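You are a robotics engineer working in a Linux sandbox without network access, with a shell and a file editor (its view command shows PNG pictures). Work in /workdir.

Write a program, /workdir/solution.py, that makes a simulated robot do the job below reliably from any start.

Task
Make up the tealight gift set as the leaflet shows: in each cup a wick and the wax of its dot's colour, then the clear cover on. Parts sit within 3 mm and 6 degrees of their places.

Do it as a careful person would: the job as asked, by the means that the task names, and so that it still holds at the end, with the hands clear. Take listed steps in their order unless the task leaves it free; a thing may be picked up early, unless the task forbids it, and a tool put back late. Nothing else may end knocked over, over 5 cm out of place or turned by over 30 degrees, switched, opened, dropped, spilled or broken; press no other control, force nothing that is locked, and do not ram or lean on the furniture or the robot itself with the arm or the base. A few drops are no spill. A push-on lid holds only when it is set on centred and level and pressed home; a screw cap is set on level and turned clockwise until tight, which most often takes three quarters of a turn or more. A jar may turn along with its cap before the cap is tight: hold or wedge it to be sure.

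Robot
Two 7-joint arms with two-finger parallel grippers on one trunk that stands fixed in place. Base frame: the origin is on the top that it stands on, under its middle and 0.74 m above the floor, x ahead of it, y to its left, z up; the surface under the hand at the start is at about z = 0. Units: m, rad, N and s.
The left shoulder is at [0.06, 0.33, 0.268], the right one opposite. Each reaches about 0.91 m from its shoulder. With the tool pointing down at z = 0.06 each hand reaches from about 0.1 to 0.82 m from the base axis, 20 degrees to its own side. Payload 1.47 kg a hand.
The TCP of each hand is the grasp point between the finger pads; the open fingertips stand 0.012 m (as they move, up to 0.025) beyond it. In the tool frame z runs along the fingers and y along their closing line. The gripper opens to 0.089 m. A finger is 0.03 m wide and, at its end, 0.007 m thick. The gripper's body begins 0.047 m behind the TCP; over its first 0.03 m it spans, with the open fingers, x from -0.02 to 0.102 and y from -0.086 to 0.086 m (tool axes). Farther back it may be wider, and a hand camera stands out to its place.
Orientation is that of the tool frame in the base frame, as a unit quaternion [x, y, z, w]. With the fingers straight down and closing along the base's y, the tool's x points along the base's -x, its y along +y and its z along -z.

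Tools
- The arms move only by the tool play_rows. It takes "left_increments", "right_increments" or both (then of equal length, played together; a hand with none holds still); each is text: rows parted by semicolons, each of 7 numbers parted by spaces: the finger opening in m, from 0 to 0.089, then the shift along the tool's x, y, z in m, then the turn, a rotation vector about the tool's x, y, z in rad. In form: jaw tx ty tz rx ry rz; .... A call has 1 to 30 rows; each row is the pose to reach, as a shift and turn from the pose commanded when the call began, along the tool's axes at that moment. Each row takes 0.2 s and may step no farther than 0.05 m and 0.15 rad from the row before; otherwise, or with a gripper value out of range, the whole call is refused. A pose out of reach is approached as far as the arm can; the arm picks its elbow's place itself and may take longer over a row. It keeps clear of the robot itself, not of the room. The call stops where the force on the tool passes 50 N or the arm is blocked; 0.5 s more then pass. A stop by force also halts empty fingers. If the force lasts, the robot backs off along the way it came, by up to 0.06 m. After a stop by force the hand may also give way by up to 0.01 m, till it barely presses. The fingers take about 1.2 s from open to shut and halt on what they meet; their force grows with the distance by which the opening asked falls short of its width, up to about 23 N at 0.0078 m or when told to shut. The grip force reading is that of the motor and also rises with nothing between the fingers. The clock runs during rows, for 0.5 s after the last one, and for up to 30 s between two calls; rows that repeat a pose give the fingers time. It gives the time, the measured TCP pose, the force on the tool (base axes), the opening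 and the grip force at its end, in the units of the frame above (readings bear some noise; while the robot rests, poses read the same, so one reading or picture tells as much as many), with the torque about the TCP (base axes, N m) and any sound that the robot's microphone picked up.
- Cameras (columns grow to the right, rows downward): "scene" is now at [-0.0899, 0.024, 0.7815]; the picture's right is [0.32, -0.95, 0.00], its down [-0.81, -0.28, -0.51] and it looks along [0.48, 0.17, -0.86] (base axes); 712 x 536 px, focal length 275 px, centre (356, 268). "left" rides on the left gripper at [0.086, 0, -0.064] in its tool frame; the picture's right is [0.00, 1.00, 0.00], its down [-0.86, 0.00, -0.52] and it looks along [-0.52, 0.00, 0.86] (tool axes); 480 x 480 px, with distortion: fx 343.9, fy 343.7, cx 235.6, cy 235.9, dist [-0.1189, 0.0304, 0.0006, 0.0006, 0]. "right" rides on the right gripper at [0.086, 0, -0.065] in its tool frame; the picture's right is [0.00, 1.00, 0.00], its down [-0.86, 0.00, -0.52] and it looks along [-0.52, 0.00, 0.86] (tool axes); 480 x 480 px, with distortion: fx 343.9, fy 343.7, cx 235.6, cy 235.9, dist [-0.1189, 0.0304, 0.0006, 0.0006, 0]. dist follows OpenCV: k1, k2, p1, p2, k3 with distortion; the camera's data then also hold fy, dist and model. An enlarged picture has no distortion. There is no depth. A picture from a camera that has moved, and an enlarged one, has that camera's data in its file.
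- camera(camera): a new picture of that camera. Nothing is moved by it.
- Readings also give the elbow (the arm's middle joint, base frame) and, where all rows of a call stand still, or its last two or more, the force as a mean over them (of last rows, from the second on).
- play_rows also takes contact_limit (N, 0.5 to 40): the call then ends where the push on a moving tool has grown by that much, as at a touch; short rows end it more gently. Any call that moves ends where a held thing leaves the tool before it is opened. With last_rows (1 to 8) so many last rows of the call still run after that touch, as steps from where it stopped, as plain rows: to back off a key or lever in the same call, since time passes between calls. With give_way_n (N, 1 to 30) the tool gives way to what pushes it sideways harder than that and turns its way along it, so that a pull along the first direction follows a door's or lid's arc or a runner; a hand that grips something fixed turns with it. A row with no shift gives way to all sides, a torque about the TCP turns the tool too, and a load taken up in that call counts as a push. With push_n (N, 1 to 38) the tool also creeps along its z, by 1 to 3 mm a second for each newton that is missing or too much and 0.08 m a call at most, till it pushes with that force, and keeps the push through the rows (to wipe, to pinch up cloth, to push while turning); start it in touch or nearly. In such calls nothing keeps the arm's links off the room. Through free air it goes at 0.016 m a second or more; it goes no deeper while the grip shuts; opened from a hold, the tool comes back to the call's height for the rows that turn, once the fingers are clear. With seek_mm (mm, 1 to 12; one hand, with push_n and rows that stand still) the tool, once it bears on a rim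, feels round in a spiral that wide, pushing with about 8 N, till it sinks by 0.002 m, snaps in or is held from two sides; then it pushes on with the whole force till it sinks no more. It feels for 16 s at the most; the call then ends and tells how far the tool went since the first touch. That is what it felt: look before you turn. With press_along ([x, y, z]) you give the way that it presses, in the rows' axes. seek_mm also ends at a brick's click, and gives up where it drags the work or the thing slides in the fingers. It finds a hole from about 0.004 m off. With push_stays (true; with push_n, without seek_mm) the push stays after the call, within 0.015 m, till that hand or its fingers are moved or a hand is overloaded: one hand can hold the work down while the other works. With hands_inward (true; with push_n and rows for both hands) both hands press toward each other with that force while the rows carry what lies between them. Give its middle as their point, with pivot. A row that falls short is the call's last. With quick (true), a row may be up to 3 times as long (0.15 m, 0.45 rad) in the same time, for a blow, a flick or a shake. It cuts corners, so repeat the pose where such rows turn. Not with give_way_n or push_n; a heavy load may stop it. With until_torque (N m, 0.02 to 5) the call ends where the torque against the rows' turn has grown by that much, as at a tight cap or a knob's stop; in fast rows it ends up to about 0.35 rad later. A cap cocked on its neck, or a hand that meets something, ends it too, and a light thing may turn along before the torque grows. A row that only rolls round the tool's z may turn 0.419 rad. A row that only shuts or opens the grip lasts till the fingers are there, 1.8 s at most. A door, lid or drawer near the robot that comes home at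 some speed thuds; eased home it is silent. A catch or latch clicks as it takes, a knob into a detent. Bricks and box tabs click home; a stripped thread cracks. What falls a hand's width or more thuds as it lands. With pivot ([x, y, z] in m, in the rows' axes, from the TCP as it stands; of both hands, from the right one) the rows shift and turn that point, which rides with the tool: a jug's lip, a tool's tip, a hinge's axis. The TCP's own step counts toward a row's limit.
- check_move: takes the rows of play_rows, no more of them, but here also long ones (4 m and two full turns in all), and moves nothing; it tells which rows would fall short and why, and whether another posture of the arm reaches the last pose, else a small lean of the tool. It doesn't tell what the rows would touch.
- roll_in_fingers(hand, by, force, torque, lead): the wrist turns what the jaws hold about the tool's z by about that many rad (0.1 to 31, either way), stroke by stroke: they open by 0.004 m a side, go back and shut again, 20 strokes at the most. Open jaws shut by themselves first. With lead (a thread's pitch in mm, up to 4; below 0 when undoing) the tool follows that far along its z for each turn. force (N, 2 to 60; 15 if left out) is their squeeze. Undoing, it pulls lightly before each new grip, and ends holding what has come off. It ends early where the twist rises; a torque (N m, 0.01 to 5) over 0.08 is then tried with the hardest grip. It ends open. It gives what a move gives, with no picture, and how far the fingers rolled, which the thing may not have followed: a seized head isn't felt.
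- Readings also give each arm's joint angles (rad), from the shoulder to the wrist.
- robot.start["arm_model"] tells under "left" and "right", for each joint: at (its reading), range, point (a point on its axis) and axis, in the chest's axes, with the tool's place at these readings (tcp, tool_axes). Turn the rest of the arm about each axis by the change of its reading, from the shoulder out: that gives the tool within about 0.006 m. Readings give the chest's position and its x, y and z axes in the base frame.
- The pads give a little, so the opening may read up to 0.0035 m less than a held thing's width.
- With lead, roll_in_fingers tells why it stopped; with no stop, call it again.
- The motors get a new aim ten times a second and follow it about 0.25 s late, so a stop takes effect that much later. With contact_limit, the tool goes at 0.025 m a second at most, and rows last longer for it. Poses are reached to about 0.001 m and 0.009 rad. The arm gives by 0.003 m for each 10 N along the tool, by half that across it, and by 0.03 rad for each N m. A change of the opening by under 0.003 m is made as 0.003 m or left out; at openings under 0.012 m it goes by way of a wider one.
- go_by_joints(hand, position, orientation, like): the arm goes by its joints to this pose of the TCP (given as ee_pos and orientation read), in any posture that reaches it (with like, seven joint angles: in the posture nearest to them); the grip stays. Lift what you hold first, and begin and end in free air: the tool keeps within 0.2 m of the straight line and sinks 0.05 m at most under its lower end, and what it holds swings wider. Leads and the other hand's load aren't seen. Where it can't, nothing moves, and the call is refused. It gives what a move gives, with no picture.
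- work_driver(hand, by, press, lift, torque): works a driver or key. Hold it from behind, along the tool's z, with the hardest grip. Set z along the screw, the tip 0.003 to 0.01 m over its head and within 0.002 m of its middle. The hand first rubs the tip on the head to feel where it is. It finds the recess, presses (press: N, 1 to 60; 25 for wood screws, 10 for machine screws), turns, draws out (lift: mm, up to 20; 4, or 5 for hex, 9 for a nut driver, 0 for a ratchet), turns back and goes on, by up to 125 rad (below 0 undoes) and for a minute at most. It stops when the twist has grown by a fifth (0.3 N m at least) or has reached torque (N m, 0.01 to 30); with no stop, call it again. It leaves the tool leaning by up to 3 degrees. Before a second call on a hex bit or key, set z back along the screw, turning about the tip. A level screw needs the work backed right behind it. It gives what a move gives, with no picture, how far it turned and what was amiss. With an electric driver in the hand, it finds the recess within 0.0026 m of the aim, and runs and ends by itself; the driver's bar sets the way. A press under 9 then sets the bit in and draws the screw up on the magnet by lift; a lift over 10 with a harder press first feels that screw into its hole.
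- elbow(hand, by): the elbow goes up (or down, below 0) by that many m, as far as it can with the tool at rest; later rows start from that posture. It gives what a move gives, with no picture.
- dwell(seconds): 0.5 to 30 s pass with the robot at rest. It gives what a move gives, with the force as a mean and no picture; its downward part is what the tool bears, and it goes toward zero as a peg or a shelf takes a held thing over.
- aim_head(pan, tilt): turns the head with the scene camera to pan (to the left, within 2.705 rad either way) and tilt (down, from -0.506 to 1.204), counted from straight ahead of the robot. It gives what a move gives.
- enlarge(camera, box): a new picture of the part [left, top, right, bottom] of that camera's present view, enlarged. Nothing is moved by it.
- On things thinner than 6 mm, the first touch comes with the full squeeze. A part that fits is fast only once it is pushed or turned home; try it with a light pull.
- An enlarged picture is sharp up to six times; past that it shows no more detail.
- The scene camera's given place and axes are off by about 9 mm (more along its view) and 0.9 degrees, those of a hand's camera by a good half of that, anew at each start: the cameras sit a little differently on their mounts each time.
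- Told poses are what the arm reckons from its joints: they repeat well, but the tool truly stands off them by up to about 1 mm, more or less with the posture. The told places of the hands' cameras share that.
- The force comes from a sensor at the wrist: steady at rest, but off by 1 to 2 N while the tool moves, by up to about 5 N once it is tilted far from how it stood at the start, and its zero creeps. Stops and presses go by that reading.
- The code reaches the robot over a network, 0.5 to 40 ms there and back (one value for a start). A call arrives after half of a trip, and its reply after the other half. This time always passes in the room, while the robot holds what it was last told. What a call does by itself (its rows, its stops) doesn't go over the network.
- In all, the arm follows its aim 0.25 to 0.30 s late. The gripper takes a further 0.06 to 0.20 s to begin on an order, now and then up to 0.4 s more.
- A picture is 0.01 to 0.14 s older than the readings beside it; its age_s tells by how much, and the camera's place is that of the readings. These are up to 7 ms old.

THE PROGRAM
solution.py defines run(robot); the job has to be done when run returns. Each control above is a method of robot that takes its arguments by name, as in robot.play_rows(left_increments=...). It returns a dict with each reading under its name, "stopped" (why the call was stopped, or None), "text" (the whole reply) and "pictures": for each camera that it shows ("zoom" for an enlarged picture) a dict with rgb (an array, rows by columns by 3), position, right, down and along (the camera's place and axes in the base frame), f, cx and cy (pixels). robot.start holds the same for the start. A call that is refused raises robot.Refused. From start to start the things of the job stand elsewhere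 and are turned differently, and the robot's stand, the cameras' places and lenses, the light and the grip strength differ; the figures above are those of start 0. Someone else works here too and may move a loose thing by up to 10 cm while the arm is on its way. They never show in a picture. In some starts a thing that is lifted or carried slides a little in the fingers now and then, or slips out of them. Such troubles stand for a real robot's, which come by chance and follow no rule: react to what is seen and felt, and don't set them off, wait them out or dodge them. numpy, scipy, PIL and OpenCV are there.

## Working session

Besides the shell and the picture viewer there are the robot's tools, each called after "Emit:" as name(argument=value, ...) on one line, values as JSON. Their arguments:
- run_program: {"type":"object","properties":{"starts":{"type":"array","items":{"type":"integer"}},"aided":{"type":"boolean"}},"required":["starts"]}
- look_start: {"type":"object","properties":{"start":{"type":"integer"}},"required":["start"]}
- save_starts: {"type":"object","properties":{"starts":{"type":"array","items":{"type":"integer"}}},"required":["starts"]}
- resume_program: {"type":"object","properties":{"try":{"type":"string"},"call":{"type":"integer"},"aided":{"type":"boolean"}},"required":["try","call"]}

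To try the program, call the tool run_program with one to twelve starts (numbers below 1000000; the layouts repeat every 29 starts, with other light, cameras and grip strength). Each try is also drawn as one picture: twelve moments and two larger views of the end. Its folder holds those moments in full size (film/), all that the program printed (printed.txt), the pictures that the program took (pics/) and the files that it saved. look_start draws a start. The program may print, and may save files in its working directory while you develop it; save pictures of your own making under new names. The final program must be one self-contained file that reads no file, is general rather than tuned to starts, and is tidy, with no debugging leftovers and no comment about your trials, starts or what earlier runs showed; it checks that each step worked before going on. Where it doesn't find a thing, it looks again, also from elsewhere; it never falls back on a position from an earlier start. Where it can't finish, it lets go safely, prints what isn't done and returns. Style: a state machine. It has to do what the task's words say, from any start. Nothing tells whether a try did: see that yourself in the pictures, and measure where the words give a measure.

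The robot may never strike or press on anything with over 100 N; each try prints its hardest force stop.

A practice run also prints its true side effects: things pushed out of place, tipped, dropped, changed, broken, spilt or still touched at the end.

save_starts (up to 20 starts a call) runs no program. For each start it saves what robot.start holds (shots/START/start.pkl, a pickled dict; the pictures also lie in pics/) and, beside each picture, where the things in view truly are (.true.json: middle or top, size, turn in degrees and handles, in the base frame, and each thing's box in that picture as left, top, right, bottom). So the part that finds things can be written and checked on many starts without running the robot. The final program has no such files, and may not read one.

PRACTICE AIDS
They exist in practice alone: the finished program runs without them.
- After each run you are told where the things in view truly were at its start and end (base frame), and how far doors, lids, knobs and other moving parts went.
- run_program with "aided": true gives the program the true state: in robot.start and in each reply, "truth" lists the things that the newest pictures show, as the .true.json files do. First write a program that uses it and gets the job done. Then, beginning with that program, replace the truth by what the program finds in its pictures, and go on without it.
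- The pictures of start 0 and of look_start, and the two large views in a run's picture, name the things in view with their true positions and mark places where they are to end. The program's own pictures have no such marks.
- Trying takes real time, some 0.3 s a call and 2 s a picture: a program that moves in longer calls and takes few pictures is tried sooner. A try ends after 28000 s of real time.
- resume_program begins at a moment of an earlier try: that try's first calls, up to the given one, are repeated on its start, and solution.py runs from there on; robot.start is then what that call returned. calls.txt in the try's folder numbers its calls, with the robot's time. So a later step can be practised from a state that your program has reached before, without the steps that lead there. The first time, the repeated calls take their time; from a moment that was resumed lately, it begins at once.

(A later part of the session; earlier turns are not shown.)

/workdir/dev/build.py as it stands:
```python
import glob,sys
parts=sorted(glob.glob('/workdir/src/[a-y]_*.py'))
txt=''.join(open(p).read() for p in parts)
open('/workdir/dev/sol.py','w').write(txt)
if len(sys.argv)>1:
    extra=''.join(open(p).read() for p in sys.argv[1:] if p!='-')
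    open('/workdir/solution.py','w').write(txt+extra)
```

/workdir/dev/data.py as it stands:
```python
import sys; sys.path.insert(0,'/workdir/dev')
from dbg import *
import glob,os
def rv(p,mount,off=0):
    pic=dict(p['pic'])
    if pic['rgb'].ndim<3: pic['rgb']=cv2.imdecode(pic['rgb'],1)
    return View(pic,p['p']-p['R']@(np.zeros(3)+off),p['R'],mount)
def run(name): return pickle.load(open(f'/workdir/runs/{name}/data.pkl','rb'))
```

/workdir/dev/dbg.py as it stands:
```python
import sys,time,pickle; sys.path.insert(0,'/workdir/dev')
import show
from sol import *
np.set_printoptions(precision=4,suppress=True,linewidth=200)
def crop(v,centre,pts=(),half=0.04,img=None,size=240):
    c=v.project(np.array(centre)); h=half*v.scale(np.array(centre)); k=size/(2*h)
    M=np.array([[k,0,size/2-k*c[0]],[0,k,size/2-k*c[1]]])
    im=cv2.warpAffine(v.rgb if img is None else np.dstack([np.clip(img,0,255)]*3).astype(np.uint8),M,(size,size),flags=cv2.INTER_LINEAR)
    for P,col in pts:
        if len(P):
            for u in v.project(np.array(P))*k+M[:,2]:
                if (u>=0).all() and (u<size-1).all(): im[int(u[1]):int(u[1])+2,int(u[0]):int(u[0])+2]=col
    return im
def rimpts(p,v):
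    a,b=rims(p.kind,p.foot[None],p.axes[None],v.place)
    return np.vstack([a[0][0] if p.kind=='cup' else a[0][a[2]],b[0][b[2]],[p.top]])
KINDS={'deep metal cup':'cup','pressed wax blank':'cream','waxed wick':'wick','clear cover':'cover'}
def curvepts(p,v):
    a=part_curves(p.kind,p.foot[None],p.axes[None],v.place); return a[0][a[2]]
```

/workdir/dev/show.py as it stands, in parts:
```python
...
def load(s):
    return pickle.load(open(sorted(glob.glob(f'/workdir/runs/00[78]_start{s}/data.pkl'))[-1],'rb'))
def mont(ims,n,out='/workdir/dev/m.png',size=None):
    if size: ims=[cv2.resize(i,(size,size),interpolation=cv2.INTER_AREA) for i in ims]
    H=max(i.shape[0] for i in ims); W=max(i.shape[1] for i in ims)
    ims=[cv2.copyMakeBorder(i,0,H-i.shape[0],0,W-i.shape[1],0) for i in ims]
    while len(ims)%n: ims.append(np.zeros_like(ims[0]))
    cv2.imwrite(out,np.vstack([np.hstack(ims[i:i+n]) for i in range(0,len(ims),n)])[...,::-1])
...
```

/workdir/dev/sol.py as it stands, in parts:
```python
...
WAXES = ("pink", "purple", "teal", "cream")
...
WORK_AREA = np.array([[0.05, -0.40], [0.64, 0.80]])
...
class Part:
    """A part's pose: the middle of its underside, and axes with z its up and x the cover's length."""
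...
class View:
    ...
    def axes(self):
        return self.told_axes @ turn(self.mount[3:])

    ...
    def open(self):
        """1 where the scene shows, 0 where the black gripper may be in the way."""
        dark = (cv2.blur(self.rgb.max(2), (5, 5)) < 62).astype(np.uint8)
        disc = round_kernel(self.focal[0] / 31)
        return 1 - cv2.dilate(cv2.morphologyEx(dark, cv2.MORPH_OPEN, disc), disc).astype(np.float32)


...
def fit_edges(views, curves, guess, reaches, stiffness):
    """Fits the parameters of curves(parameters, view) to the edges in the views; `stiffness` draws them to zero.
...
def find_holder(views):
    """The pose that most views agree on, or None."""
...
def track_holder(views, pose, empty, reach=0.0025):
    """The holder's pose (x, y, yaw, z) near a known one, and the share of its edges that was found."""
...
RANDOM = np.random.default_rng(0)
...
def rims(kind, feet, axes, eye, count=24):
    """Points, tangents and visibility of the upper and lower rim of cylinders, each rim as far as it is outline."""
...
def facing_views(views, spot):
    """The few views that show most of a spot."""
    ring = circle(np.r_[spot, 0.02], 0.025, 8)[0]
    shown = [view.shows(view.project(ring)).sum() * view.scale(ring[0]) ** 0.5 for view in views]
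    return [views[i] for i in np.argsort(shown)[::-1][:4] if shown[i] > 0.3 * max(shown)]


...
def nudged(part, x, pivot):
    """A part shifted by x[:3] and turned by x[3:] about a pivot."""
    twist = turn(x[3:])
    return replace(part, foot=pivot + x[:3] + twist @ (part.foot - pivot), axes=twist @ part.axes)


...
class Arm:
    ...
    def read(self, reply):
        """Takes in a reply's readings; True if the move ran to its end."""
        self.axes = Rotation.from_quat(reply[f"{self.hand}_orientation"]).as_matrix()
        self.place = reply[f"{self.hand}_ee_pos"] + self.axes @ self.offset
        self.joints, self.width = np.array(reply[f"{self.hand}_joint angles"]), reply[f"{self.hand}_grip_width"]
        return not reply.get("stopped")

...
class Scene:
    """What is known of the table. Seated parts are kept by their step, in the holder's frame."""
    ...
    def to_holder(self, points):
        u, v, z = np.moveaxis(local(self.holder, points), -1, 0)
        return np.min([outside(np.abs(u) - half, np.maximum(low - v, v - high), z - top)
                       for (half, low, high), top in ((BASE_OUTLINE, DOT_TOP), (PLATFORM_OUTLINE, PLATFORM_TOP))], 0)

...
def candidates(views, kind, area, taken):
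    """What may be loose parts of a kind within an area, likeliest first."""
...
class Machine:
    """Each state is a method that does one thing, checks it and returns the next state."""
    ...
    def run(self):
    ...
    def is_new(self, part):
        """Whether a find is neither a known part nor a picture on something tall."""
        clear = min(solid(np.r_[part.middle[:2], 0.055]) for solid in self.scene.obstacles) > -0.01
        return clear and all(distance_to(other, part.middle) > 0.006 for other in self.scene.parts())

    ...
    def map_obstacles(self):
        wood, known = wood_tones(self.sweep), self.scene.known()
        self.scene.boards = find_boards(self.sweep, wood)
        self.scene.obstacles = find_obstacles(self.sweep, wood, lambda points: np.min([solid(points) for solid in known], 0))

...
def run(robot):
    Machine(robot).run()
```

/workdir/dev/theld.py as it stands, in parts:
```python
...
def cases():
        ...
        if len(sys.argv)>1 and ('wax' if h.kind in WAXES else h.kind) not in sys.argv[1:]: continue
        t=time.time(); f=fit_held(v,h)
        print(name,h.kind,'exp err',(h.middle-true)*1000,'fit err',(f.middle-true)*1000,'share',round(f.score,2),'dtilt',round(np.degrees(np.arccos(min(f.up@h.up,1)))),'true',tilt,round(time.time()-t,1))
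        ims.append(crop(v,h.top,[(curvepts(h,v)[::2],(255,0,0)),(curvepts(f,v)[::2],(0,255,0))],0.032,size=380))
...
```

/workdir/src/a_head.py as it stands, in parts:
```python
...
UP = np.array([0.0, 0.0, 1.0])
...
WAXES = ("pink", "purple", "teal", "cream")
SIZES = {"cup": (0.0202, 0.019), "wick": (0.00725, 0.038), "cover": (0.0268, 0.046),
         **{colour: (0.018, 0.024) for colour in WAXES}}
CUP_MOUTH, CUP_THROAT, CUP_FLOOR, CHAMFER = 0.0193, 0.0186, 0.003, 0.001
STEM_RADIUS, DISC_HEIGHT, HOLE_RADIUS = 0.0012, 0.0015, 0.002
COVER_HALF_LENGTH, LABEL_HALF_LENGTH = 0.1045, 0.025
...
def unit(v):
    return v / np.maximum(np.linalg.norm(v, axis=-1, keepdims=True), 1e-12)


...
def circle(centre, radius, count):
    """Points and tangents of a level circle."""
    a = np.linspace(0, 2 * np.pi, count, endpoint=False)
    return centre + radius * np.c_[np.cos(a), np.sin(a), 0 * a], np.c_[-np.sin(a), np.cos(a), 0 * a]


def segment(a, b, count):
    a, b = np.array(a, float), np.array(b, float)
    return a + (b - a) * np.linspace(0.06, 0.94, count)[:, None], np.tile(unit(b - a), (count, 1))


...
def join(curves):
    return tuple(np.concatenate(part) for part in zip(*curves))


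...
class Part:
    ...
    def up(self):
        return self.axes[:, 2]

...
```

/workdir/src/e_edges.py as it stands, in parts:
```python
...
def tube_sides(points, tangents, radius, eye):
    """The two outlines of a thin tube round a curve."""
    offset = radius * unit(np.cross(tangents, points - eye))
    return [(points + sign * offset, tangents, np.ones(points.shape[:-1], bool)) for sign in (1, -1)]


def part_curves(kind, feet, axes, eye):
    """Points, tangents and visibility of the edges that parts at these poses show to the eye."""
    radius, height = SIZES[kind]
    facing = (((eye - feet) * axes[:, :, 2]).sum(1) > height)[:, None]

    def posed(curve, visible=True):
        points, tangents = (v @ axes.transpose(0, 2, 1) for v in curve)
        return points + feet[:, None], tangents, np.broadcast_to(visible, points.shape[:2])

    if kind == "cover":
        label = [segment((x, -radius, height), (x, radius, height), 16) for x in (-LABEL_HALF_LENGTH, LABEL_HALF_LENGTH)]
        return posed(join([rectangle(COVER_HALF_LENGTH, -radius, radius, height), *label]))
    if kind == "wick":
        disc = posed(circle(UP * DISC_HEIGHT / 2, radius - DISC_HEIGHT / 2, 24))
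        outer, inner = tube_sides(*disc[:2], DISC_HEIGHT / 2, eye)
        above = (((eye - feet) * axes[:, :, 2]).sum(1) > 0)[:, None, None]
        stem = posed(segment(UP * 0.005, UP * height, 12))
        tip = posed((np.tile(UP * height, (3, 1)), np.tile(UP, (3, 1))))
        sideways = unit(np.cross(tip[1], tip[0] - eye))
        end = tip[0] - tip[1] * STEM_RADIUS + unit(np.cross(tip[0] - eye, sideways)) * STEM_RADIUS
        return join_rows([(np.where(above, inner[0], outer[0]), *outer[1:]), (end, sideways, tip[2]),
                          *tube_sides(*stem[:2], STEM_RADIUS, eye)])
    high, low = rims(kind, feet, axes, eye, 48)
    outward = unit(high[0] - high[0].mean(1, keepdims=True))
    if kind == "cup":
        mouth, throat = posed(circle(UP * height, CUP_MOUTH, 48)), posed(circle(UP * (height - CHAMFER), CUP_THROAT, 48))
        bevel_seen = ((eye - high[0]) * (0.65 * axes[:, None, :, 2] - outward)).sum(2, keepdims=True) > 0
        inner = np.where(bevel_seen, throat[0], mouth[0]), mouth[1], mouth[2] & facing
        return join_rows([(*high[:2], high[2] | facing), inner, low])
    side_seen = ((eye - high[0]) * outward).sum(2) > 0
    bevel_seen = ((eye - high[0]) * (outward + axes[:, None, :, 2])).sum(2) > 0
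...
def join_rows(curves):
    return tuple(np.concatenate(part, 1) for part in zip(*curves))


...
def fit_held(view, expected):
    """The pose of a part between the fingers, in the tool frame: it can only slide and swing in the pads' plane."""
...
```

View /workdir/dev/m.png

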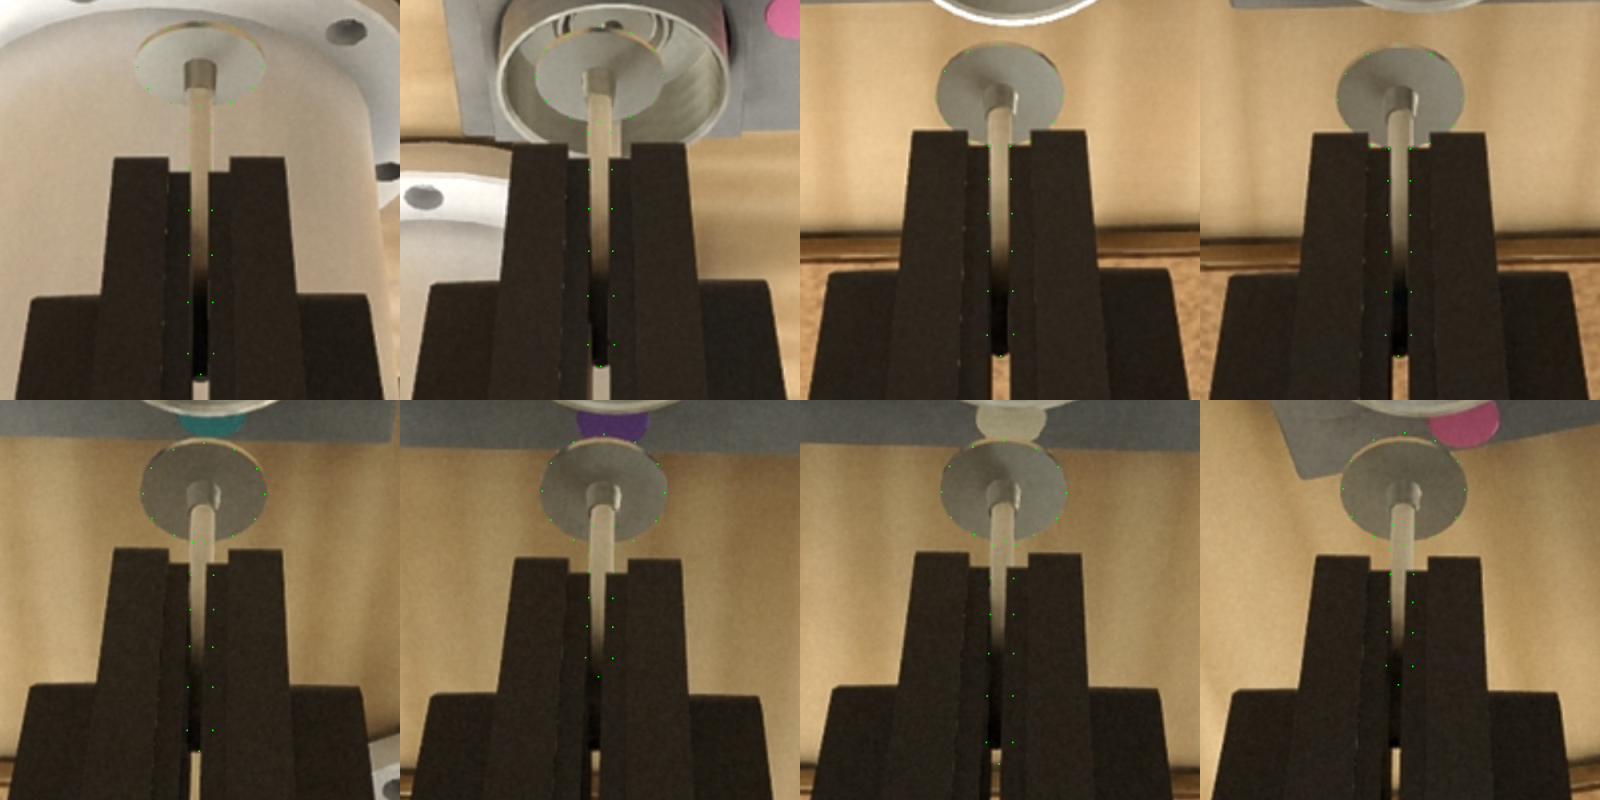

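```bash
cd /workdir && cat > dev/twick.py <<'E'
from theld import *
np.set_printoptions(precision=2)
X=[]; ims=[]
for name,v,h,true,tilt,R,w in cases():
    if h.kind!='wick': continue
    h.foot=h.foot+(true-h.middle)*[0.5,0,0.7]; ray=unit(h.foot-v.place)
    def curves(x,_):
        m=nudged(h,np.r_[x[0]*np.cross([0,1,0],ray)+[0,x[1],0],0,0,0],h.foot)
        a=circle(UP*x[3],x[2],64); b=circle(UP*0,x[2],64)
        P,T=join([a,b]); P=P@m.axes.T+m.foot; T=T@m.axes.T
        side=(unit(v.place-P[64:])*unit(P[64:]-m.foot)).sum(1)
        vis=np.r_[side>-0.45,side>0.3]
        return P,T,vis
    x,share=fit_edges([v],curves,[0,0,0.00725,0.001],(0.0008,0.0003,0.0002,0.0002),[0,0,0,0])
    print(name,w,x*1000,round(share,2)); X.append(x); c=curves(x,v)
    ims.append(crop(v,h.foot,[(c[0][c[2]][::2],(255,0,0))],0.011,size=400))
print(np.mean(X,0)*1000,np.std(X,0)*1000); show.mont(ims[:8],4)
E
python3 dev/twick.py
```

```text
010_start21 0.0024 [-0.73 -0.08  7.51  0.98] 1.0
010_start21 0.0024 [-0.48 -0.06  7.54  1.12] 0.92
010_start21 0.0024 [-1.22 -0.14  7.55 -0.02] 0.97
010_start21 0.0024 [-1.32 -0.02  7.54  0.  ] 0.88
010_start22 0.0024 [-0.01 -0.06  7.43  1.3 ] 0.81
010_start22 0.0024 [-0.1  -0.07  7.72  0.12] 0.94
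010_start22 0.0024 [-0.69 -0.01  7.56 -0.09] 0.94
010_start22 0.0024 [-0.01 -0.06  7.59  0.48] 0.81
010_start24 0.0024 [-0.95 -0.08  7.53 -0.01] 0.78
010_start24 0.0024 [ 0.03 -0.11  7.68  0.91] 0.72
010_start24 0.0024 [-0.53  0.05  7.58  0.16] 0.97
[-0.55 -0.06  7.57  0.45] [0.46 0.05 0.07 0.5 ]
```

View /workdir/dev/m.png

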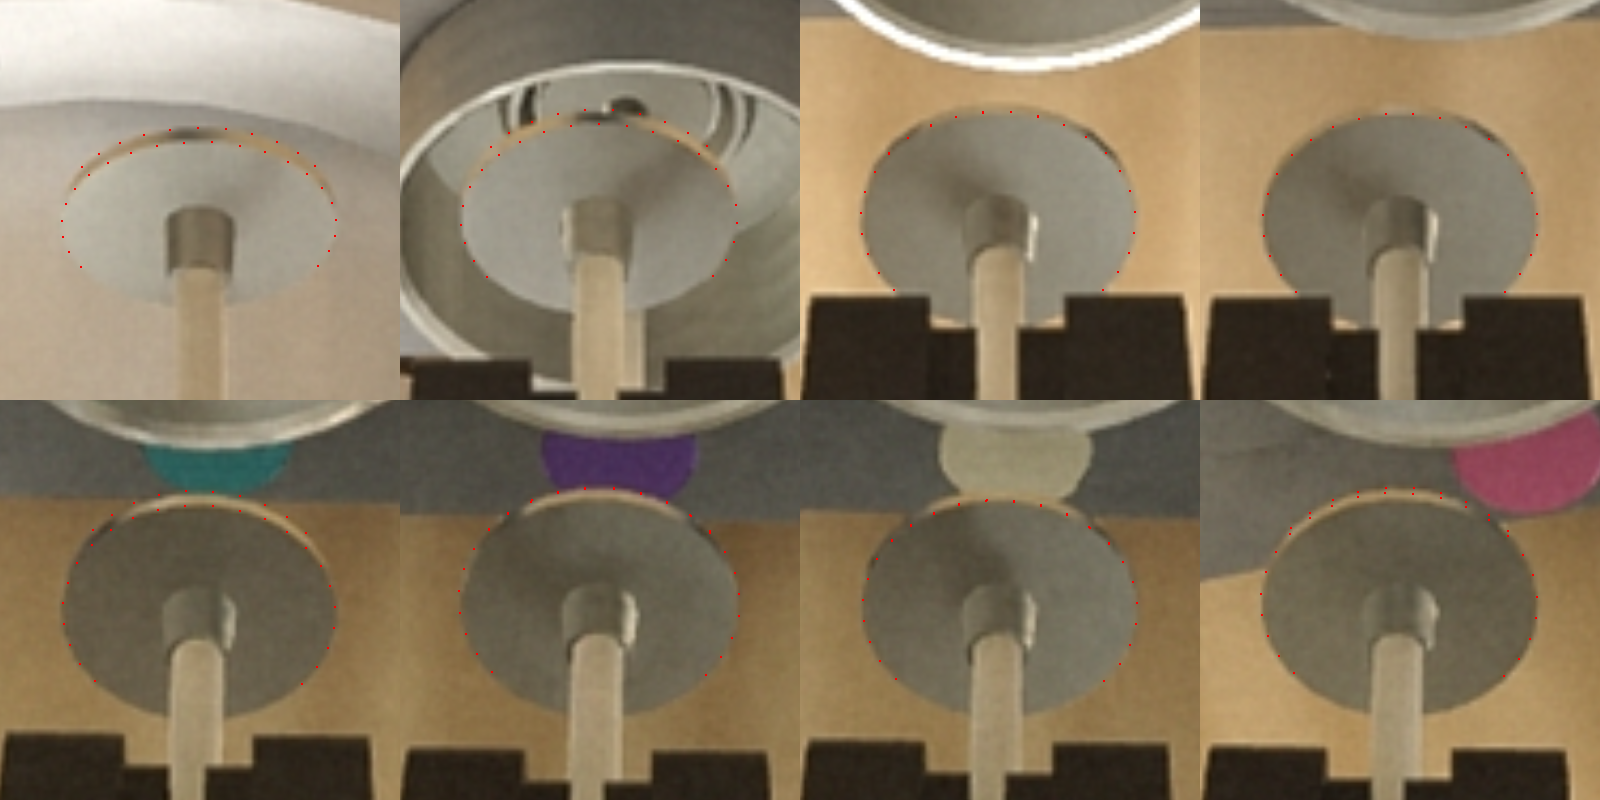

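```bash
cd /workdir && python3 - <<'E'
p='src/e_edges.py'; s=open(p).read()
old=s[s.index('    if kind == "wick":\n        disc = posed'):s.index("    high, low = rims(kind, feet, axes, eye, 48)")]
new='''    if kind == "wick":
        def ring(level, ring_radius, count, whole=False):
            points, tangents, _ = posed(circle(UP * level, ring_radius, count))
            return points, tangents, whole | (((eye - points) * (points - points.mean(1, keepdims=True))).sum(2) > 0)

        stem, tip = posed(segment(UP * COLLAR_TOP, UP * 0.02, 6)), posed((np.tile(UP * height, (4, 1)), np.tile(UP, (4, 1))))
        sideways = unit(np.cross(tip[1], tip[0] - eye))
        end = tip[0] - tip[1] * STEM_RADIUS + unit(np.cross(tip[0] - eye, sideways)) * STEM_RADIUS
        return join_rows([ring(DISC_HEIGHT, radius, 32, facing), ring(0, radius, 16, ~facing), ring(COLLAR_TOP, COLLAR_RADIUS, 12),
                          ring(DISC_HEIGHT, COLLAR_RADIUS, 12), (end, sideways, tip[2]), *tube_sides(*stem[:2], STEM_RADIUS, eye)])
'''
s=s.replace(old,new)
s=s.replace('facing = (((eye - feet) * axes[:, :, 2]).sum(1) > height)[:, None]','facing = (((eye - feet) * axes[:, :, 2]).sum(1) > height * (kind != "wick"))[:, None]')
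open(p,'w').write(s)
p='src/a_head.py'; s=open(p).read()
s=s.replace('STEM_RADIUS, DISC_HEIGHT, HOLE_RADIUS = 0.0012, 0.0015, 0.002','STEM_RADIUS, DISC_HEIGHT, COLLAR_RADIUS, COLLAR_TOP, HOLE_RADIUS = 0.0012, 0.0011, 0.00175, 0.005, 0.002').replace('(0.00725, 0.038)','(0.0075, 0.038)')
open(p,'w').write(s)
p='dev/theld.py'; s=open(p).read()
s=s.replace("        t=time.time(); f=fit_held(v,h)","""        h0=h
        if os.environ.get('J'): h=nudged(h,RANDOM.normal(size=6)*[0.002,0,0.002,0,0.06 if h.kind!='cover' else 0.02,0],h.top-h.up*0.006)
        t=time.time(); f=fit_held(v,h)""").replace("min(f.up@h.up,1)","min(f.up@h0.up,1)")
open(p,'w').write(s)
E
python3 dev/build.py; python3 dev/theld.py wick; echo; J=1 python3 dev/theld.py | cut -c10-
```

```text
010_start21 wick exp err [0.3 0.1 0.3] fit err [-0.8  0.   0.9] share 0.92 dtilt 2 true 1 0.6
010_start21 wick exp err [0.  0.5 0.9] fit err [ 0.   0.5 -0.1] share 0.95 dtilt 1 true 0 0.5
010_start21 wick exp err [ 0.4 -0.   0.6] fit err [ 0.4 -0.1 -0.9] share 0.85 dtilt 0 true 0 0.5
010_start21 wick exp err [-0.  -0.1 -0.1] fit err [ 0.1 -0.2 -1.1] share 0.85 dtilt 1 true 0 0.5
010_start22 wick exp err [-1.  -0.4  0.5] fit err [-1.  -0.5  0.6] share 0.82 dtilt 0 true 0 0.5
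010_start22 wick exp err [-0.7 -0.4  0.1] fit err [ 0.6 -0.4 -0.8] share 0.85 dtilt 0 true 0 0.5
010_start22 wick exp err [-0.6 -0.3  0.8] fit err [-0.5 -0.3  0.5] share 0.9 dtilt 0 true 0 0.4
010_start22 wick exp err [-0.2 -0.3  0.6] fit err [-0.3 -0.3  0.6] share 0.87 dtilt 0 true 0 0.4
010_start24 wick exp err [-0.1  0.4  0.4] fit err [-0.5  0.3  0.2] share 0.87 dtilt 0 true 0 0.4
010_start24 wick exp err [-0.8  0.4  0.3] fit err [-0.   0.3 -0. ] share 0.85 dtilt 0 true 0 0.4
010_start24 wick exp err [-0.4  0.2  0.7] fit err [ 0.   0.1 -0.5] share 0.82 dtilt 1 true 0 0.4

13 cup exp err [0.9 0.4 1.9] fit err [ 0.2  0.4 -0.2] share 0.94 dtilt 1 true 0 0.7
13 cup exp err [ 2.7  0.  -1.2] fit err [-0.4  0.   0. ] share 0.82 dtilt 0 true 0 0.5
13 cup exp err [-3.7  0.3 -3.2] fit err [-0.1  0.3 -0.6] share 0.93 dtilt 1 true 1 0.5
21 cup exp err [1.4 0.4 0.3] fit err [-0.8  0.1  1.7] share 0.75 dtilt 3 true 2 0.5
21 cup exp err [ 3.  -0.1 -1. ] fit err [ 0.4 -0.1 -0. ] share 0.87 dtilt 1 true 1 0.5
21 cup exp err [-1.6 -0.3 -0.3] fit err [ 0.4 -0.4 -0.7] share 0.91 dtilt 0 true 0 0.4
21 cup exp err [-1.   0.6  2. ] fit err [-0.4  0.6 -0.3] share 0.9 dtilt 1 true 0 0.4
21 wick exp err [4.1 0.1 0.4] fit err [-1.   0.   1.1] share 0.92 dtilt 2 true 1 0.5
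21 wick exp err [3.6 0.5 1.7] fit err [ 0.1  0.5 -0.2] share 0.95 dtilt 1 true 0 0.5
21 wick exp err [-3.1 -0.   1.4] fit err [-2.4 -0.2  3.6] share 0.82 dtilt 3 true 0 0.5
21 wick exp err [-0.7 -0.1  3.3] fit err [-2.  -0.2  1.2] share 0.86 dtilt 1 true 0 0.5
21 pink exp err [4.2 0.5 1. ] fit err [-0.4  0.5  0.3] share 0.95 dtilt 0 true 0 0.5
21 cream exp err [2.5 0.3 4.2] fit err [0.2 0.3 0.1] share 0.93 dtilt 0 true 0 0.5
21 purple exp err [1.5 0.4 0.7] fit err [-0.5  0.4  0.2] share 1.0 dtilt 0 true 0 0.5
21 teal exp err [-1.4 -0.2  1.6] fit err [-0.7 -0.3  0.7] share 0.99 dtilt 0 true 0 0.5
21 cover exp err [ 0.7  0.3 -0.8] fit err [-1.4  0.2  0.6] share 0.98 dtilt 0 true 0 0.3
22 cup exp err [ 0.3 -0.4  0.9] fit err [-0.  -0.4 -0.3] share 0.92 dtilt 0 true 1 0.5
22 cup exp err [ 0.2 -0.8  1.6] fit err [ 0.  -0.7 -0.4] share 0.87 dtilt 1 true 1 0.5
22 cup exp err [-2.1 -0.  -1.8] fit err [-0.   0.  -0.9] share 0.97 dtilt 3 true 3 0.5
22 cup exp err [2.3 0.1 2.6] fit err [ 0.6  0.2 -0.2] share 0.94 dtilt 1 true 1 0.4
22 wick exp err [ 0.5 -0.4  0.6] fit err [-0.2 -0.4 -0.3] share 0.81 dtilt 0 true 0 0.5
22 wick exp err [-4.4 -0.4 -1.1] fit err [ 0.8 -0.4 -1.1] share 0.85 dtilt 0 true 0 0.5
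22 wick exp err [ 1.2 -0.3  0.7] fit err [ 1.1 -0.2 -2.1] share 0.9 dtilt 2 true 0 0.5
22 wick exp err [-4.7 -0.3  1.3] fit err [-0.6 -0.3  0.9] share 0.84 dtilt 0 true 0 0.5
22 teal exp err [ 0.4  0.2 -3.5] fit err [-0.6  0.2  0.3] share 0.97 dtilt 0 true 1 0.5
22 purple exp err [-0.7  0.2 -1.2] fit err [-0.5  0.2  0.4] share 0.94 dtilt 0 true 0 0.5
22 cream exp err [ 0.4  0.3 -1.9] fit err [0.4 0.5 0.1] share 0.93 dtilt 5 true 5 0.5
22 pink exp err [-1.4  0.5  3.7] fit err [-0.4  0.4  0. ] share 1.0 dtilt 0 true 0 0.5
22 cover exp err [ 4.5 -0.6  2.3] fit err [-0.8 -0.6  0.3] share 1.0 dtilt 0 true 0 0.3
24 cup exp err [ 1.7  0.4 -2.4] fit err [ 0.2  0.5 -0. ] share 0.93 dtilt 1 true 1 0.4
24 cup exp err [-1.1 -0.6  1.7] fit err [ 0.1 -0.5 -0.4] share 0.93 dtilt 0 true 0 0.3
24 cup exp err [-0.7 -0.4  1.4] fit err [ 0.1 -0.3 -0.6] share 0.93 dtilt 1 true 1 0.3
24 cup exp err [ 1.6  0.2 -0.4] fit err [-0.3  0.2 -0.6] share 0.95 dtilt 0 true 0 0.3
24 wick exp err [-2.3  0.4 -0.8] fit err [-1.1  0.2  0.9] share 0.88 dtilt 1 true 0 0.3
24 wick exp err [0.4 0.4 0.7] fit err [ 0.1  0.3 -0.2] share 0.84 dtilt 1 true 0 0.5
24 wick exp err [-0.3  0.2 -0.8] fit err [ 0.3  0.1 -0.8] share 0.81 dtilt 1 true 0 0.5
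```

```bash
cd /workdir && cat > dev/tstock.py <<'E'
from data import *
import sol, multiprocessing as mp
cv2.setNumThreads(1)
np.set_printoptions(precision=1)
C=pickle.load(open('dev/cal2.pkl','rb'))
NAMES={'deep metal cup':'cup','pressed wax blank':'wax','waxed wick':'wick','clear cover':'cover'}
def sweeps(name):
    D=run(name); mount=C[name][0] if name in C else D['mount']
    if '008' in name: yield 0,[rv(d,mount) for d in D['data'] if d['tag']=='survey'],D['things'],np.r_[C[name][1],0],{}
    else:
        n=0
        for d,e in zip(D['data'],D['data'][1:]):
            if d['state']=='survey' and not d['held'] and len(d['pics'])>5 and n<3:
                n+=1; T={(t['name'],tuple(t['centre'])):t for p in d['pics'] for t in p['truth']}
                V=[rv(p,mount,d['offset']) for p in d['pics']]
                if name in C and d['call']<100: h=np.r_[C[name][1],0]
                else: h=track_holder(facing_views(V,d['holder'][:2]),np.r_[d['holder'][:3],0],[i for i in range(4) if ('cup',i) not in d['seated']])[0] if d['holder'] is not None else np.r_[find_holder(V),0]
                yield d['call'],V,list(T.values()),h,{k:Part(*p) for k,p in d['seated'].items()}
def job(name):
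    out=[]
    for call,V,T,h,seated in sweeps(name):
        m=Machine.__new__(Machine); m.scene=Scene(h); m.scene.seated=seated; m.sweep=V; t0=time.time()
        line=f'{name} {call}:'
        T=[t for t in T if t['name'] in NAMES and m.scene.to_holder(np.r_[t['centre'][:2],0.01])>0]
        def match(p):
            k='wax' if p.kind in WAXES else p.kind
            x=min([t for t in T if NAMES[t['name']]==k],key=lambda t:np.linalg.norm(p.middle-t['centre']),default=None)
            return x if x and np.linalg.norm(p.middle-x['centre'])<0.008 else None
        got=[]
        for kind in ('cover',*WAXES,'cup','wick'):
            if kind=='wick': m.map_obstacles()
            for p in candidates(V,kind,WORK_AREA,m.taken):
                if not m.is_new(p) or p.score<(0.42 if kind=='wick' else 0.45): continue
                x=match(p)
                if x: got.append(x); m.scene.loose.append(p)
                if not x: line+=f' FALSE {kind} {p.score:.2f}@{(p.middle*1000).round().astype(int).tolist()}'
                elif p.score<0.75 or np.linalg.norm(p.middle-x['centre'])>0.003: line+=f' {kind} {p.score:.2f} e{np.linalg.norm(p.middle-x["centre"])*1000:.0f}'
        for t in T:
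            if t not in got: line+=f" MISS {NAMES[t['name']]} {t['centre']} t{t['tilt']}"
        out.append(line+f' ({time.time()-t0:.0f}s)')
    return out
if __name__=='__main__':
    with mp.Pool(2) as pool:
        for out in pool.imap(job,sys.argv[1:] or list(C)): print('\n'.join(out),flush=True)
E
OMP_NUM_THREADS=1 OPENBLAS_NUM_THREADS=1 timeout 570 python3 dev/tstock.py
```

```text
008_start1 0: wick 0.72 e0 wick 0.67 e2 wick 0.66 e2 FALSE wick 0.42@[189, 712, 29] MISS cup [0.252, 0.238, 0.019] t0 MISS wax [0.261, -0.175, 0.021] t0 MISS cup [0.244, 0.363, 0.019] t0 MISS wax [0.316, -0.208, 0.021] t0 MISS cup [0.344, 0.371, 0.019] t0 MISS wax [0.299, -0.057, 0.019] t28 MISS cup [0.416, 0.342, 0.019] t0 MISS wax [0.387, -0.03, 0.012] t0 MISS cover [0.401, -0.185, 0.032] t0 (43s)
008_start10 0: wick 0.74 e1 wick 0.73 e4 wick 0.69 e1 FALSE wick 0.43@[375, -26, 28] FALSE wick 0.42@[233, 459, 26] MISS cup [0.167, 0.378, 0.016] t24 MISS wax [0.269, 0.014, 0.021] t0 MISS cup [0.252, 0.461, 0.019] t0 MISS wax [0.271, -0.048, 0.021] t0 MISS cup [0.19, 0.516, 0.019] t0 MISS wax [0.265, 0.086, 0.021] t0 MISS cup [0.344, 0.481, 0.019] t0 MISS wax [0.19, 0.041, 0.021] t0 MISS cover [0.35, -0.026, 0.032] t0 (40s)
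008_start11 0: wick 0.75 e1 FALSE wick 0.57@[385, 735, 20] FALSE wick 0.43@[385, 739, 25] MISS cup [0.195, 0.419, 0.019] t0 MISS wax [0.262, 0.093, 0.019] t29 MISS cup [0.254, 0.56, 0.019] t0 MISS wax [0.2, -0.075, 0.021] t0 MISS cup [0.37, 0.374, 0.015] t20 MISS wax [0.27, -0.075, 0.021] t0 MISS cup [0.347, 0.536, 0.019] t0 MISS wax [0.175, -0.01, 0.021] t0 MISS cover [0.34, 0.047, 0.032] t0 (41s)
008_start13 0: wick 0.58 e4 wick 0.55 e1 wick 0.54 e0 MISS cup [0.376, 0.345, 0.019] t0 MISS wax [0.171, 0.048, 0.018] t24 MISS cup [0.253, 0.329, 0.016] t23 MISS wax [0.275, -0.107, 0.021] t0 MISS cup [0.17, 0.346, 0.019] t0 MISS wax [0.248, 0.048, 0.019] t29 MISS cup [0.307, 0.476, 0.019] t0 MISS wax [0.235, -0.035, 0.021] t0 MISS cover [0.35, -0.077, 0.032] t0 (37s)
008_start15 0: wick 0.53 e8 FALSE wick 0.45@[180, 787, 10] FALSE wick 0.44@[182, 785, 12] MISS cup [0.387, 0.4, 0.01] t0 MISS wax [0.34, -0.029, 0.021] t0 MISS cup [0.223, 0.569, 0.019] t0 MISS wax [0.278, -0.015, 0.021] t0 MISS cup [0.423, 0.501, 0.019] t0 MISS wax [0.238, 0.09, 0.021] t0 MISS cup [0.363, 0.563, 0.019] t0 MISS wax [0.345, 0.158, 0.016] t17 MISS cover [0.412, 0.02, 0.032] t0 (40s)
008_start21 0: FALSE wick 0.55@[132, 605, 14] MISS cup [0.362, 0.503, 0.019] t0 MISS wax [0.204, 0.083, 0.021] t0 MISS wax [0.27, -0.054, 0.021] t0 MISS wax [0.21, -0.008, 0.021] t0 MISS cup [0.288, 0.497, 0.019] t0 MISS wax [0.327, 0.119, 0.012] t0 MISS cover [0.351, -0.035, 0.032] t0 MISS cup [0.227, 0.399, 0.019] t0 MISS cup [0.171, 0.483, 0.019] t0 (39s)
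008_start22 0: wick 0.58 e1 FALSE wick 0.42@[204, -279, 29] MISS cup [0.243, 0.28, 0.017] t27 MISS wax [0.347, 0.02, 0.012] t0 MISS cup [0.167, 0.403, 0.019] t0 MISS wax [0.172, -0.003, 0.017] t20 MISS cup [0.335, 0.272, 0.015] t18 MISS wax [0.268, -0.098, 0.021] t0 MISS cup [0.374, 0.386, 0.019] t0 MISS wax [0.278, 0.004, 0.012] t0 MISS cover [0.351, -0.135, 0.032] t0 (37s)
008_start24 0: wick 0.75 e0 wick 0.68 e2 wick 0.63 e0 wick 0.56 e0 FALSE wick 0.45@[187, 729, 20] FALSE wick 0.45@[187, 732, 20] MISS cup [0.318, 0.507, 0.019] t0 MISS wax [0.215, 0.115, 0.012] t0 MISS cup [0.218, 0.498, 0.019] t0 MISS wax [0.257, -0.087, 0.021] t0 MISS cup [0.289, 0.411, 0.019] t0 MISS wax [0.261, 0.007, 0.021] t0 MISS cup [0.391, 0.493, 0.019] t0 MISS wax [0.317, 0.072, 0.021] t0 MISS cover [0.401, -0.035, 0.032] t0 (42s)
008_start25 0: wick 0.71 e1 wick 0.70 e0 FALSE wick 0.42@[126, 634, 19] MISS cup [0.375, 0.212, 0.01] t0 MISS wax [0.25, -0.084, 0.021] t0 MISS cup [0.227, 0.273, 0.019] t0 MISS wax [0.269, -0.139, 0.021] t0 MISS cup [0.22, 0.339, 0.019] t0 MISS wax [0.16, -0.072, 0.019] t30 MISS cup [0.346, 0.293, 0.019] t0 MISS wax [0.27, -0.225, 0.021] t0 MISS cover [0.351, -0.185, 0.032] t0 MISS wick [0.171, 0.465, 0.019] t0 (36s)
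008_start27 0: wick 0.75 e1 wick 0.56 e1 FALSE wick 0.44@[186, 723, 21] FALSE wick 0.44@[231, 422, 29] FALSE wick 0.43@[185, 721, 12] FALSE wick 0.43@[184, 716, 11] FALSE wick 0.42@[185, 719, 12] MISS cup [0.268, 0.509, 0.019] t0 MISS wax [0.318, 0.072, 0.021] t0 MISS cup [0.419, 0.542, 0.019] t0 MISS wax [0.301, -0.003, 0.021] t0 MISS cup [0.337, 0.414, 0.019] t0 MISS wax [0.32, -0.075, 0.021] t0 MISS cup [0.223, 0.425, 0.019] t0 MISS wax [0.25, 0.005, 0.021] t0 MISS cover [0.401, -0.035, 0.032] t0 (31s)
008_start28 0: wick 0.72 e1 wick 0.64 e1 FALSE wick 0.46@[429, -203, 5] FALSE wick 0.43@[189, 588, 29] MISS cup [0.254, 0.231, 0.017] t28 MISS wax [0.31, -0.056, 0.021] t0 MISS cup [0.223, 0.333, 0.019] t0 MISS wax [0.236, -0.172, 0.021] t0 MISS cup [0.376, 0.407, 0.019] t0 MISS wax [0.307, -0.174, 0.021] t0 MISS cup [0.431, 0.236, 0.019] t0 MISS wax [0.224, -0.078, 0.021] t0 MISS cover [0.397, -0.175, 0.032] t0 MISS wick [0.24, 0.476, 0.018] t46 (44s)
008_start9 0: wick 0.75 e1 wick 0.74 e1 wick 0.71 e1 wick 0.56 e1 MISS cup [0.385, 0.208, 0.01] t0 MISS wax [0.322, -0.035, 0.017] t22 MISS cup [0.263, 0.262, 0.019] t0 MISS wax [0.26, -0.203, 0.021] t0 MISS cup [0.434, 0.364, 0.019] t0 MISS wax [0.431, -0.042, 0.018] t22 MISS cup [0.391, 0.299, 0.019] t0 MISS wax [0.244, -0.076, 0.021] t0 MISS cover [0.406, -0.21, 0.032] t0 (43s)
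010_start13 4: wick 0.58 e0 wick 0.55 e1 MISS cup [0.376, 0.345, 0.019] t0 MISS wax [0.171, 0.048, 0.018] t24 MISS cup [0.253, 0.329, 0.016] t23 MISS wax [0.275, -0.107, 0.021] t0 MISS cup [0.17, 0.346, 0.019] t0 MISS wax [0.248, 0.048, 0.019] t29 MISS cup [0.307, 0.476, 0.019] t0 MISS wax [0.235, -0.035, 0.021] t0 MISS cover [0.35, -0.077, 0.032] t0 MISS wick [0.256, 0.576, 0.018] t48 MISS wick [0.164, 0.573, 0.015] t64 (42s)
010_start13 542: wick 0.56 e1 wick 0.53 e1 FALSE wick 0.42@[123, 721, 26] FALSE wick 0.42@[122, 720, 25] MISS cup [0.666, 0.632, 0.01] t0 MISS wax [0.171, 0.048, 0.018] t24 MISS cup [0.253, 0.329, 0.016] t23 MISS wax [0.275, -0.107, 0.021] t0 MISS cup [0.17, 0.346, 0.019] t0 MISS wax [0.248, 0.048, 0.019] t29 MISS wax [0.235, -0.035, 0.021] t0 MISS cover [0.35, -0.077, 0.032] t0 MISS wick [0.26, 0.571, 0.019] t0 MISS wick [0.164, 0.573, 0.015] t64 (36s)
010_start13 655: wick 0.60 e1 wick 0.58 e1 wick 0.51 e1 MISS cup [0.666, 0.632, 0.01] t0 MISS wax [0.171, 0.048, 0.018] t24 MISS wax [0.275, -0.107, 0.021] t0 MISS wax [0.248, 0.048, 0.019] t29 MISS wax [0.235, -0.035, 0.021] t0 MISS cover [0.35, -0.077, 0.032] t0 (40s)
010_start20 4: wick 0.71 e0 wick 0.67 e0 FALSE wick 0.56@[186, 688, 22] FALSE wick 0.56@[185, 678, 17] FALSE wick 0.54@[185, 683, 18] FALSE wick 0.54@[187, 685, 27] FALSE wick 0.50@[182, 681, 8] MISS cup [0.366, 0.303, 0.01] t0 MISS wax [0.292, 0.023, 0.021] t0 MISS cup [0.267, 0.413, 0.019] t0 MISS wax [0.256, -0.121, 0.021] t0 MISS cup [0.359, 0.377, 0.019] t0 MISS wax [0.326, -0.121, 0.021] t0 MISS cup [0.331, 0.5, 0.019] t0 MISS wax [0.309, -0.05, 0.021] t0 MISS cover [0.407, -0.082, 0.032] t0 MISS wick [0.44, 0.592, 0.004] t99 (43s)
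010_start20 59: wick 0.75 e0 wick 0.66 e0 FALSE wick 0.43@[437, 587, 20] MISS cup [0.366, 0.303, 0.01] t0 MISS wax [0.292, 0.023, 0.021] t0 MISS cup [0.267, 0.413, 0.019] t0 MISS wax [0.256, -0.121, 0.021] t0 MISS cup [0.359, 0.377, 0.019] t0 MISS wax [0.326, -0.121, 0.021] t0 MISS cup [0.331, 0.5, 0.019] t0 MISS wax [0.309, -0.05, 0.021] t0 MISS cover [0.407, -0.082, 0.032] t0 MISS wick [0.44, 0.592, 0.004] t99 (38s)
010_start21 4: wick 0.75 e1 wick 0.61 e2 FALSE wick 0.56@[138, 610, 20] FALSE wick 0.50@[141, 613, 26] MISS cup [0.362, 0.503, 0.019] t0 MISS wax [0.204, 0.083, 0.021] t0 MISS wax [0.27, -0.054, 0.021] t0 MISS wax [0.21, -0.008, 0.021] t0 MISS cup [0.288, 0.497, 0.019] t0 MISS wax [0.327, 0.119, 0.012] t0 MISS cover [0.351, -0.035, 0.032] t0 MISS cup [0.171, 0.483, 0.019] t0 MISS cup [0.227, 0.399, 0.019] t0 (42s)
010_start21 107: wick 0.73 e1 FALSE wick 0.54@[133, 606, 14] MISS cup [0.362, 0.503, 0.019] t0 MISS wax [0.204, 0.083, 0.021] t0 MISS wax [0.27, -0.054, 0.021] t0 MISS wax [0.21, -0.008, 0.021] t0 MISS cup [0.288, 0.497, 0.019] t0 MISS wax [0.327, 0.119, 0.012] t0 MISS cover [0.351, -0.035, 0.032] t0 MISS cup [0.171, 0.483, 0.019] t0 (48s)
010_start22 4: wick 0.71 e0 FALSE wick 0.63@[121, 593, 22] wick 0.60 e1 FALSE wick 0.58@[111, 601, 5] FALSE wick 0.56@[119, 587, 17] FALSE wick 0.43@[122, 660, 27] FALSE wick 0.42@[118, 673, 17] MISS cup [0.243, 0.28, 0.017] t27 MISS wax [0.347, 0.02, 0.012] t0 MISS cup [0.167, 0.403, 0.019] t0 MISS wax [0.172, -0.003, 0.017] t20 MISS cup [0.335, 0.272, 0.015] t18 MISS wax [0.268, -0.098, 0.021] t0 MISS cup [0.374, 0.386, 0.019] t0 MISS wax [0.278, 0.004, 0.012] t0 MISS cover [0.351, -0.135, 0.032] t0 (39s)
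010_start22 308: wick 0.51 e1 MISS wax [0.347, 0.02, 0.012] t0 MISS wax [0.172, -0.003, 0.017] t20 MISS wax [0.268, -0.098, 0.021] t0 MISS wax [0.278, 0.004, 0.012] t0 MISS cover [0.351, -0.135, 0.032] t0 (37s)
010_start24 4: wick 0.74 e0 wick 0.67 e2 wick 0.63 e0 FALSE wick 0.57@[184, 744, 10] wick 0.52 e2 FALSE wick 0.44@[184, 748, 11] FALSE wick 0.44@[184, 748, 13] MISS cup [0.318, 0.507, 0.019] t0 MISS wax [0.215, 0.115, 0.012] t0 MISS wax [0.257, -0.087, 0.021] t0 MISS wax [0.261, 0.007, 0.021] t0 MISS wax [0.317, 0.072, 0.021] t0 MISS cover [0.401, -0.035, 0.032] t0 MISS cup [0.218, 0.498, 0.019] t0 MISS cup [0.289, 0.411, 0.019] t0 MISS cup [0.391, 0.493, 0.019] t0 (45s)
010_start24 57: wick 0.67 e1 wick 0.63 e0 wick 0.56 e6 FALSE wick 0.43@[187, 732, 20] MISS wax [0.215, 0.115, 0.012] t0 MISS wax [0.257, -0.087, 0.021] t0 MISS wax [0.261, 0.007, 0.021] t0 MISS wax [0.317, 0.072, 0.021] t0 MISS cover [0.401, -0.035, 0.032] t0 MISS cup [0.289, 0.411, 0.019] t0 MISS cup [0.318, 0.507, 0.019] t0 MISS cup [0.391, 0.493, 0.019] t0 MISS cup [0.218, 0.498, 0.019] t0 (42s)
010_start24 95: wick 0.62 e1 FALSE wick 0.48@[186, 673, 25] FALSE wick 0.47@[191, 790, 20] FALSE wick 0.46@[390, -187, 13] FALSE wick 0.44@[191, 804, 20] MISS wax [0.215, 0.115, 0.012] t0 MISS wax [0.257, -0.087, 0.021] t0 MISS wax [0.261, 0.007, 0.021] t0 MISS wax [0.317, 0.072, 0.021] t0 MISS cover [0.401, -0.035, 0.032] t0 MISS cup [0.289, 0.411, 0.019] t0 MISS cup [0.391, 0.493, 0.019] t0 MISS cup [0.318, 0.507, 0.019] t0 MISS cup [0.218, 0.498, 0.019] t0 MISS wick [0.375, 0.62, 0.004] t99 MISS wick [0.21, 0.627, 0.018] t42 (42s)
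010_start8 4: wick 0.59 e2 wick 0.59 e2 FALSE wick 0.53@[187, 680, 28] FALSE wick 0.52@[186, 680, 22] FALSE wick 0.52@[184, 684, 18] FALSE wick 0.51@[183, 680, 15] wick 0.51 e3 FALSE wick 0.50@[182, 691, 16] FALSE wick 0.50@[186, 761, 27] FALSE wick 0.48@[183, 669, 13] MISS cup [0.292, 0.377, 0.019] t0 MISS wax [0.285, 0.011, 0.021] t0 MISS cup [0.377, 0.302, 0.01] t0 MISS wax [0.25, -0.125, 0.021] t0 MISS cup [0.279, 0.444, 0.019] t0 MISS wax [0.32, -0.125, 0.021] t0 MISS cup [0.369, 0.453, 0.019] t0 MISS wax [0.315, -0.06, 0.021] t0 MISS cover [0.401, -0.085, 0.032] t0 (42s)
010_start8 115: FALSE wick 0.61@[464, -241, 18] wick 0.59 e2 wick 0.48 e0 MISS cup [0.292, 0.377, 0.019] t0 MISS wax [0.285, 0.011, 0.021] t0 MISS cup [0.377, 0.302, 0.01] t0 MISS wax [0.25, -0.125, 0.021] t0 MISS cup [0.279, 0.444, 0.019] t0 MISS wax [0.32, -0.125, 0.021] t0 MISS cup [0.369, 0.453, 0.019] t0 MISS wax [0.315, -0.06, 0.021] t0 MISS cover [0.401, -0.085, 0.032] t0 MISS wick [0.321, 0.577, 0.023] t41 (32s)
010_start8 203: wick 0.75 e2 MISS cup [0.29, 0.377, 0.019] t0 MISS wax [0.285, 0.011, 0.021] t0 MISS cup [0.377, 0.302, 0.01] t0 MISS wax [0.25, -0.125, 0.021] t0 MISS cup [0.279, 0.444, 0.019] t0 MISS wax [0.32, -0.125, 0.021] t0 MISS cup [0.369, 0.453, 0.019] t0 MISS wax [0.315, -0.06, 0.021] t0 MISS cover [0.401, -0.085, 0.032] t0 MISS wick [0.321, 0.577, 0.023] t41 MISS wick [0.441, 0.34, 0.019] t0 (37s)
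```

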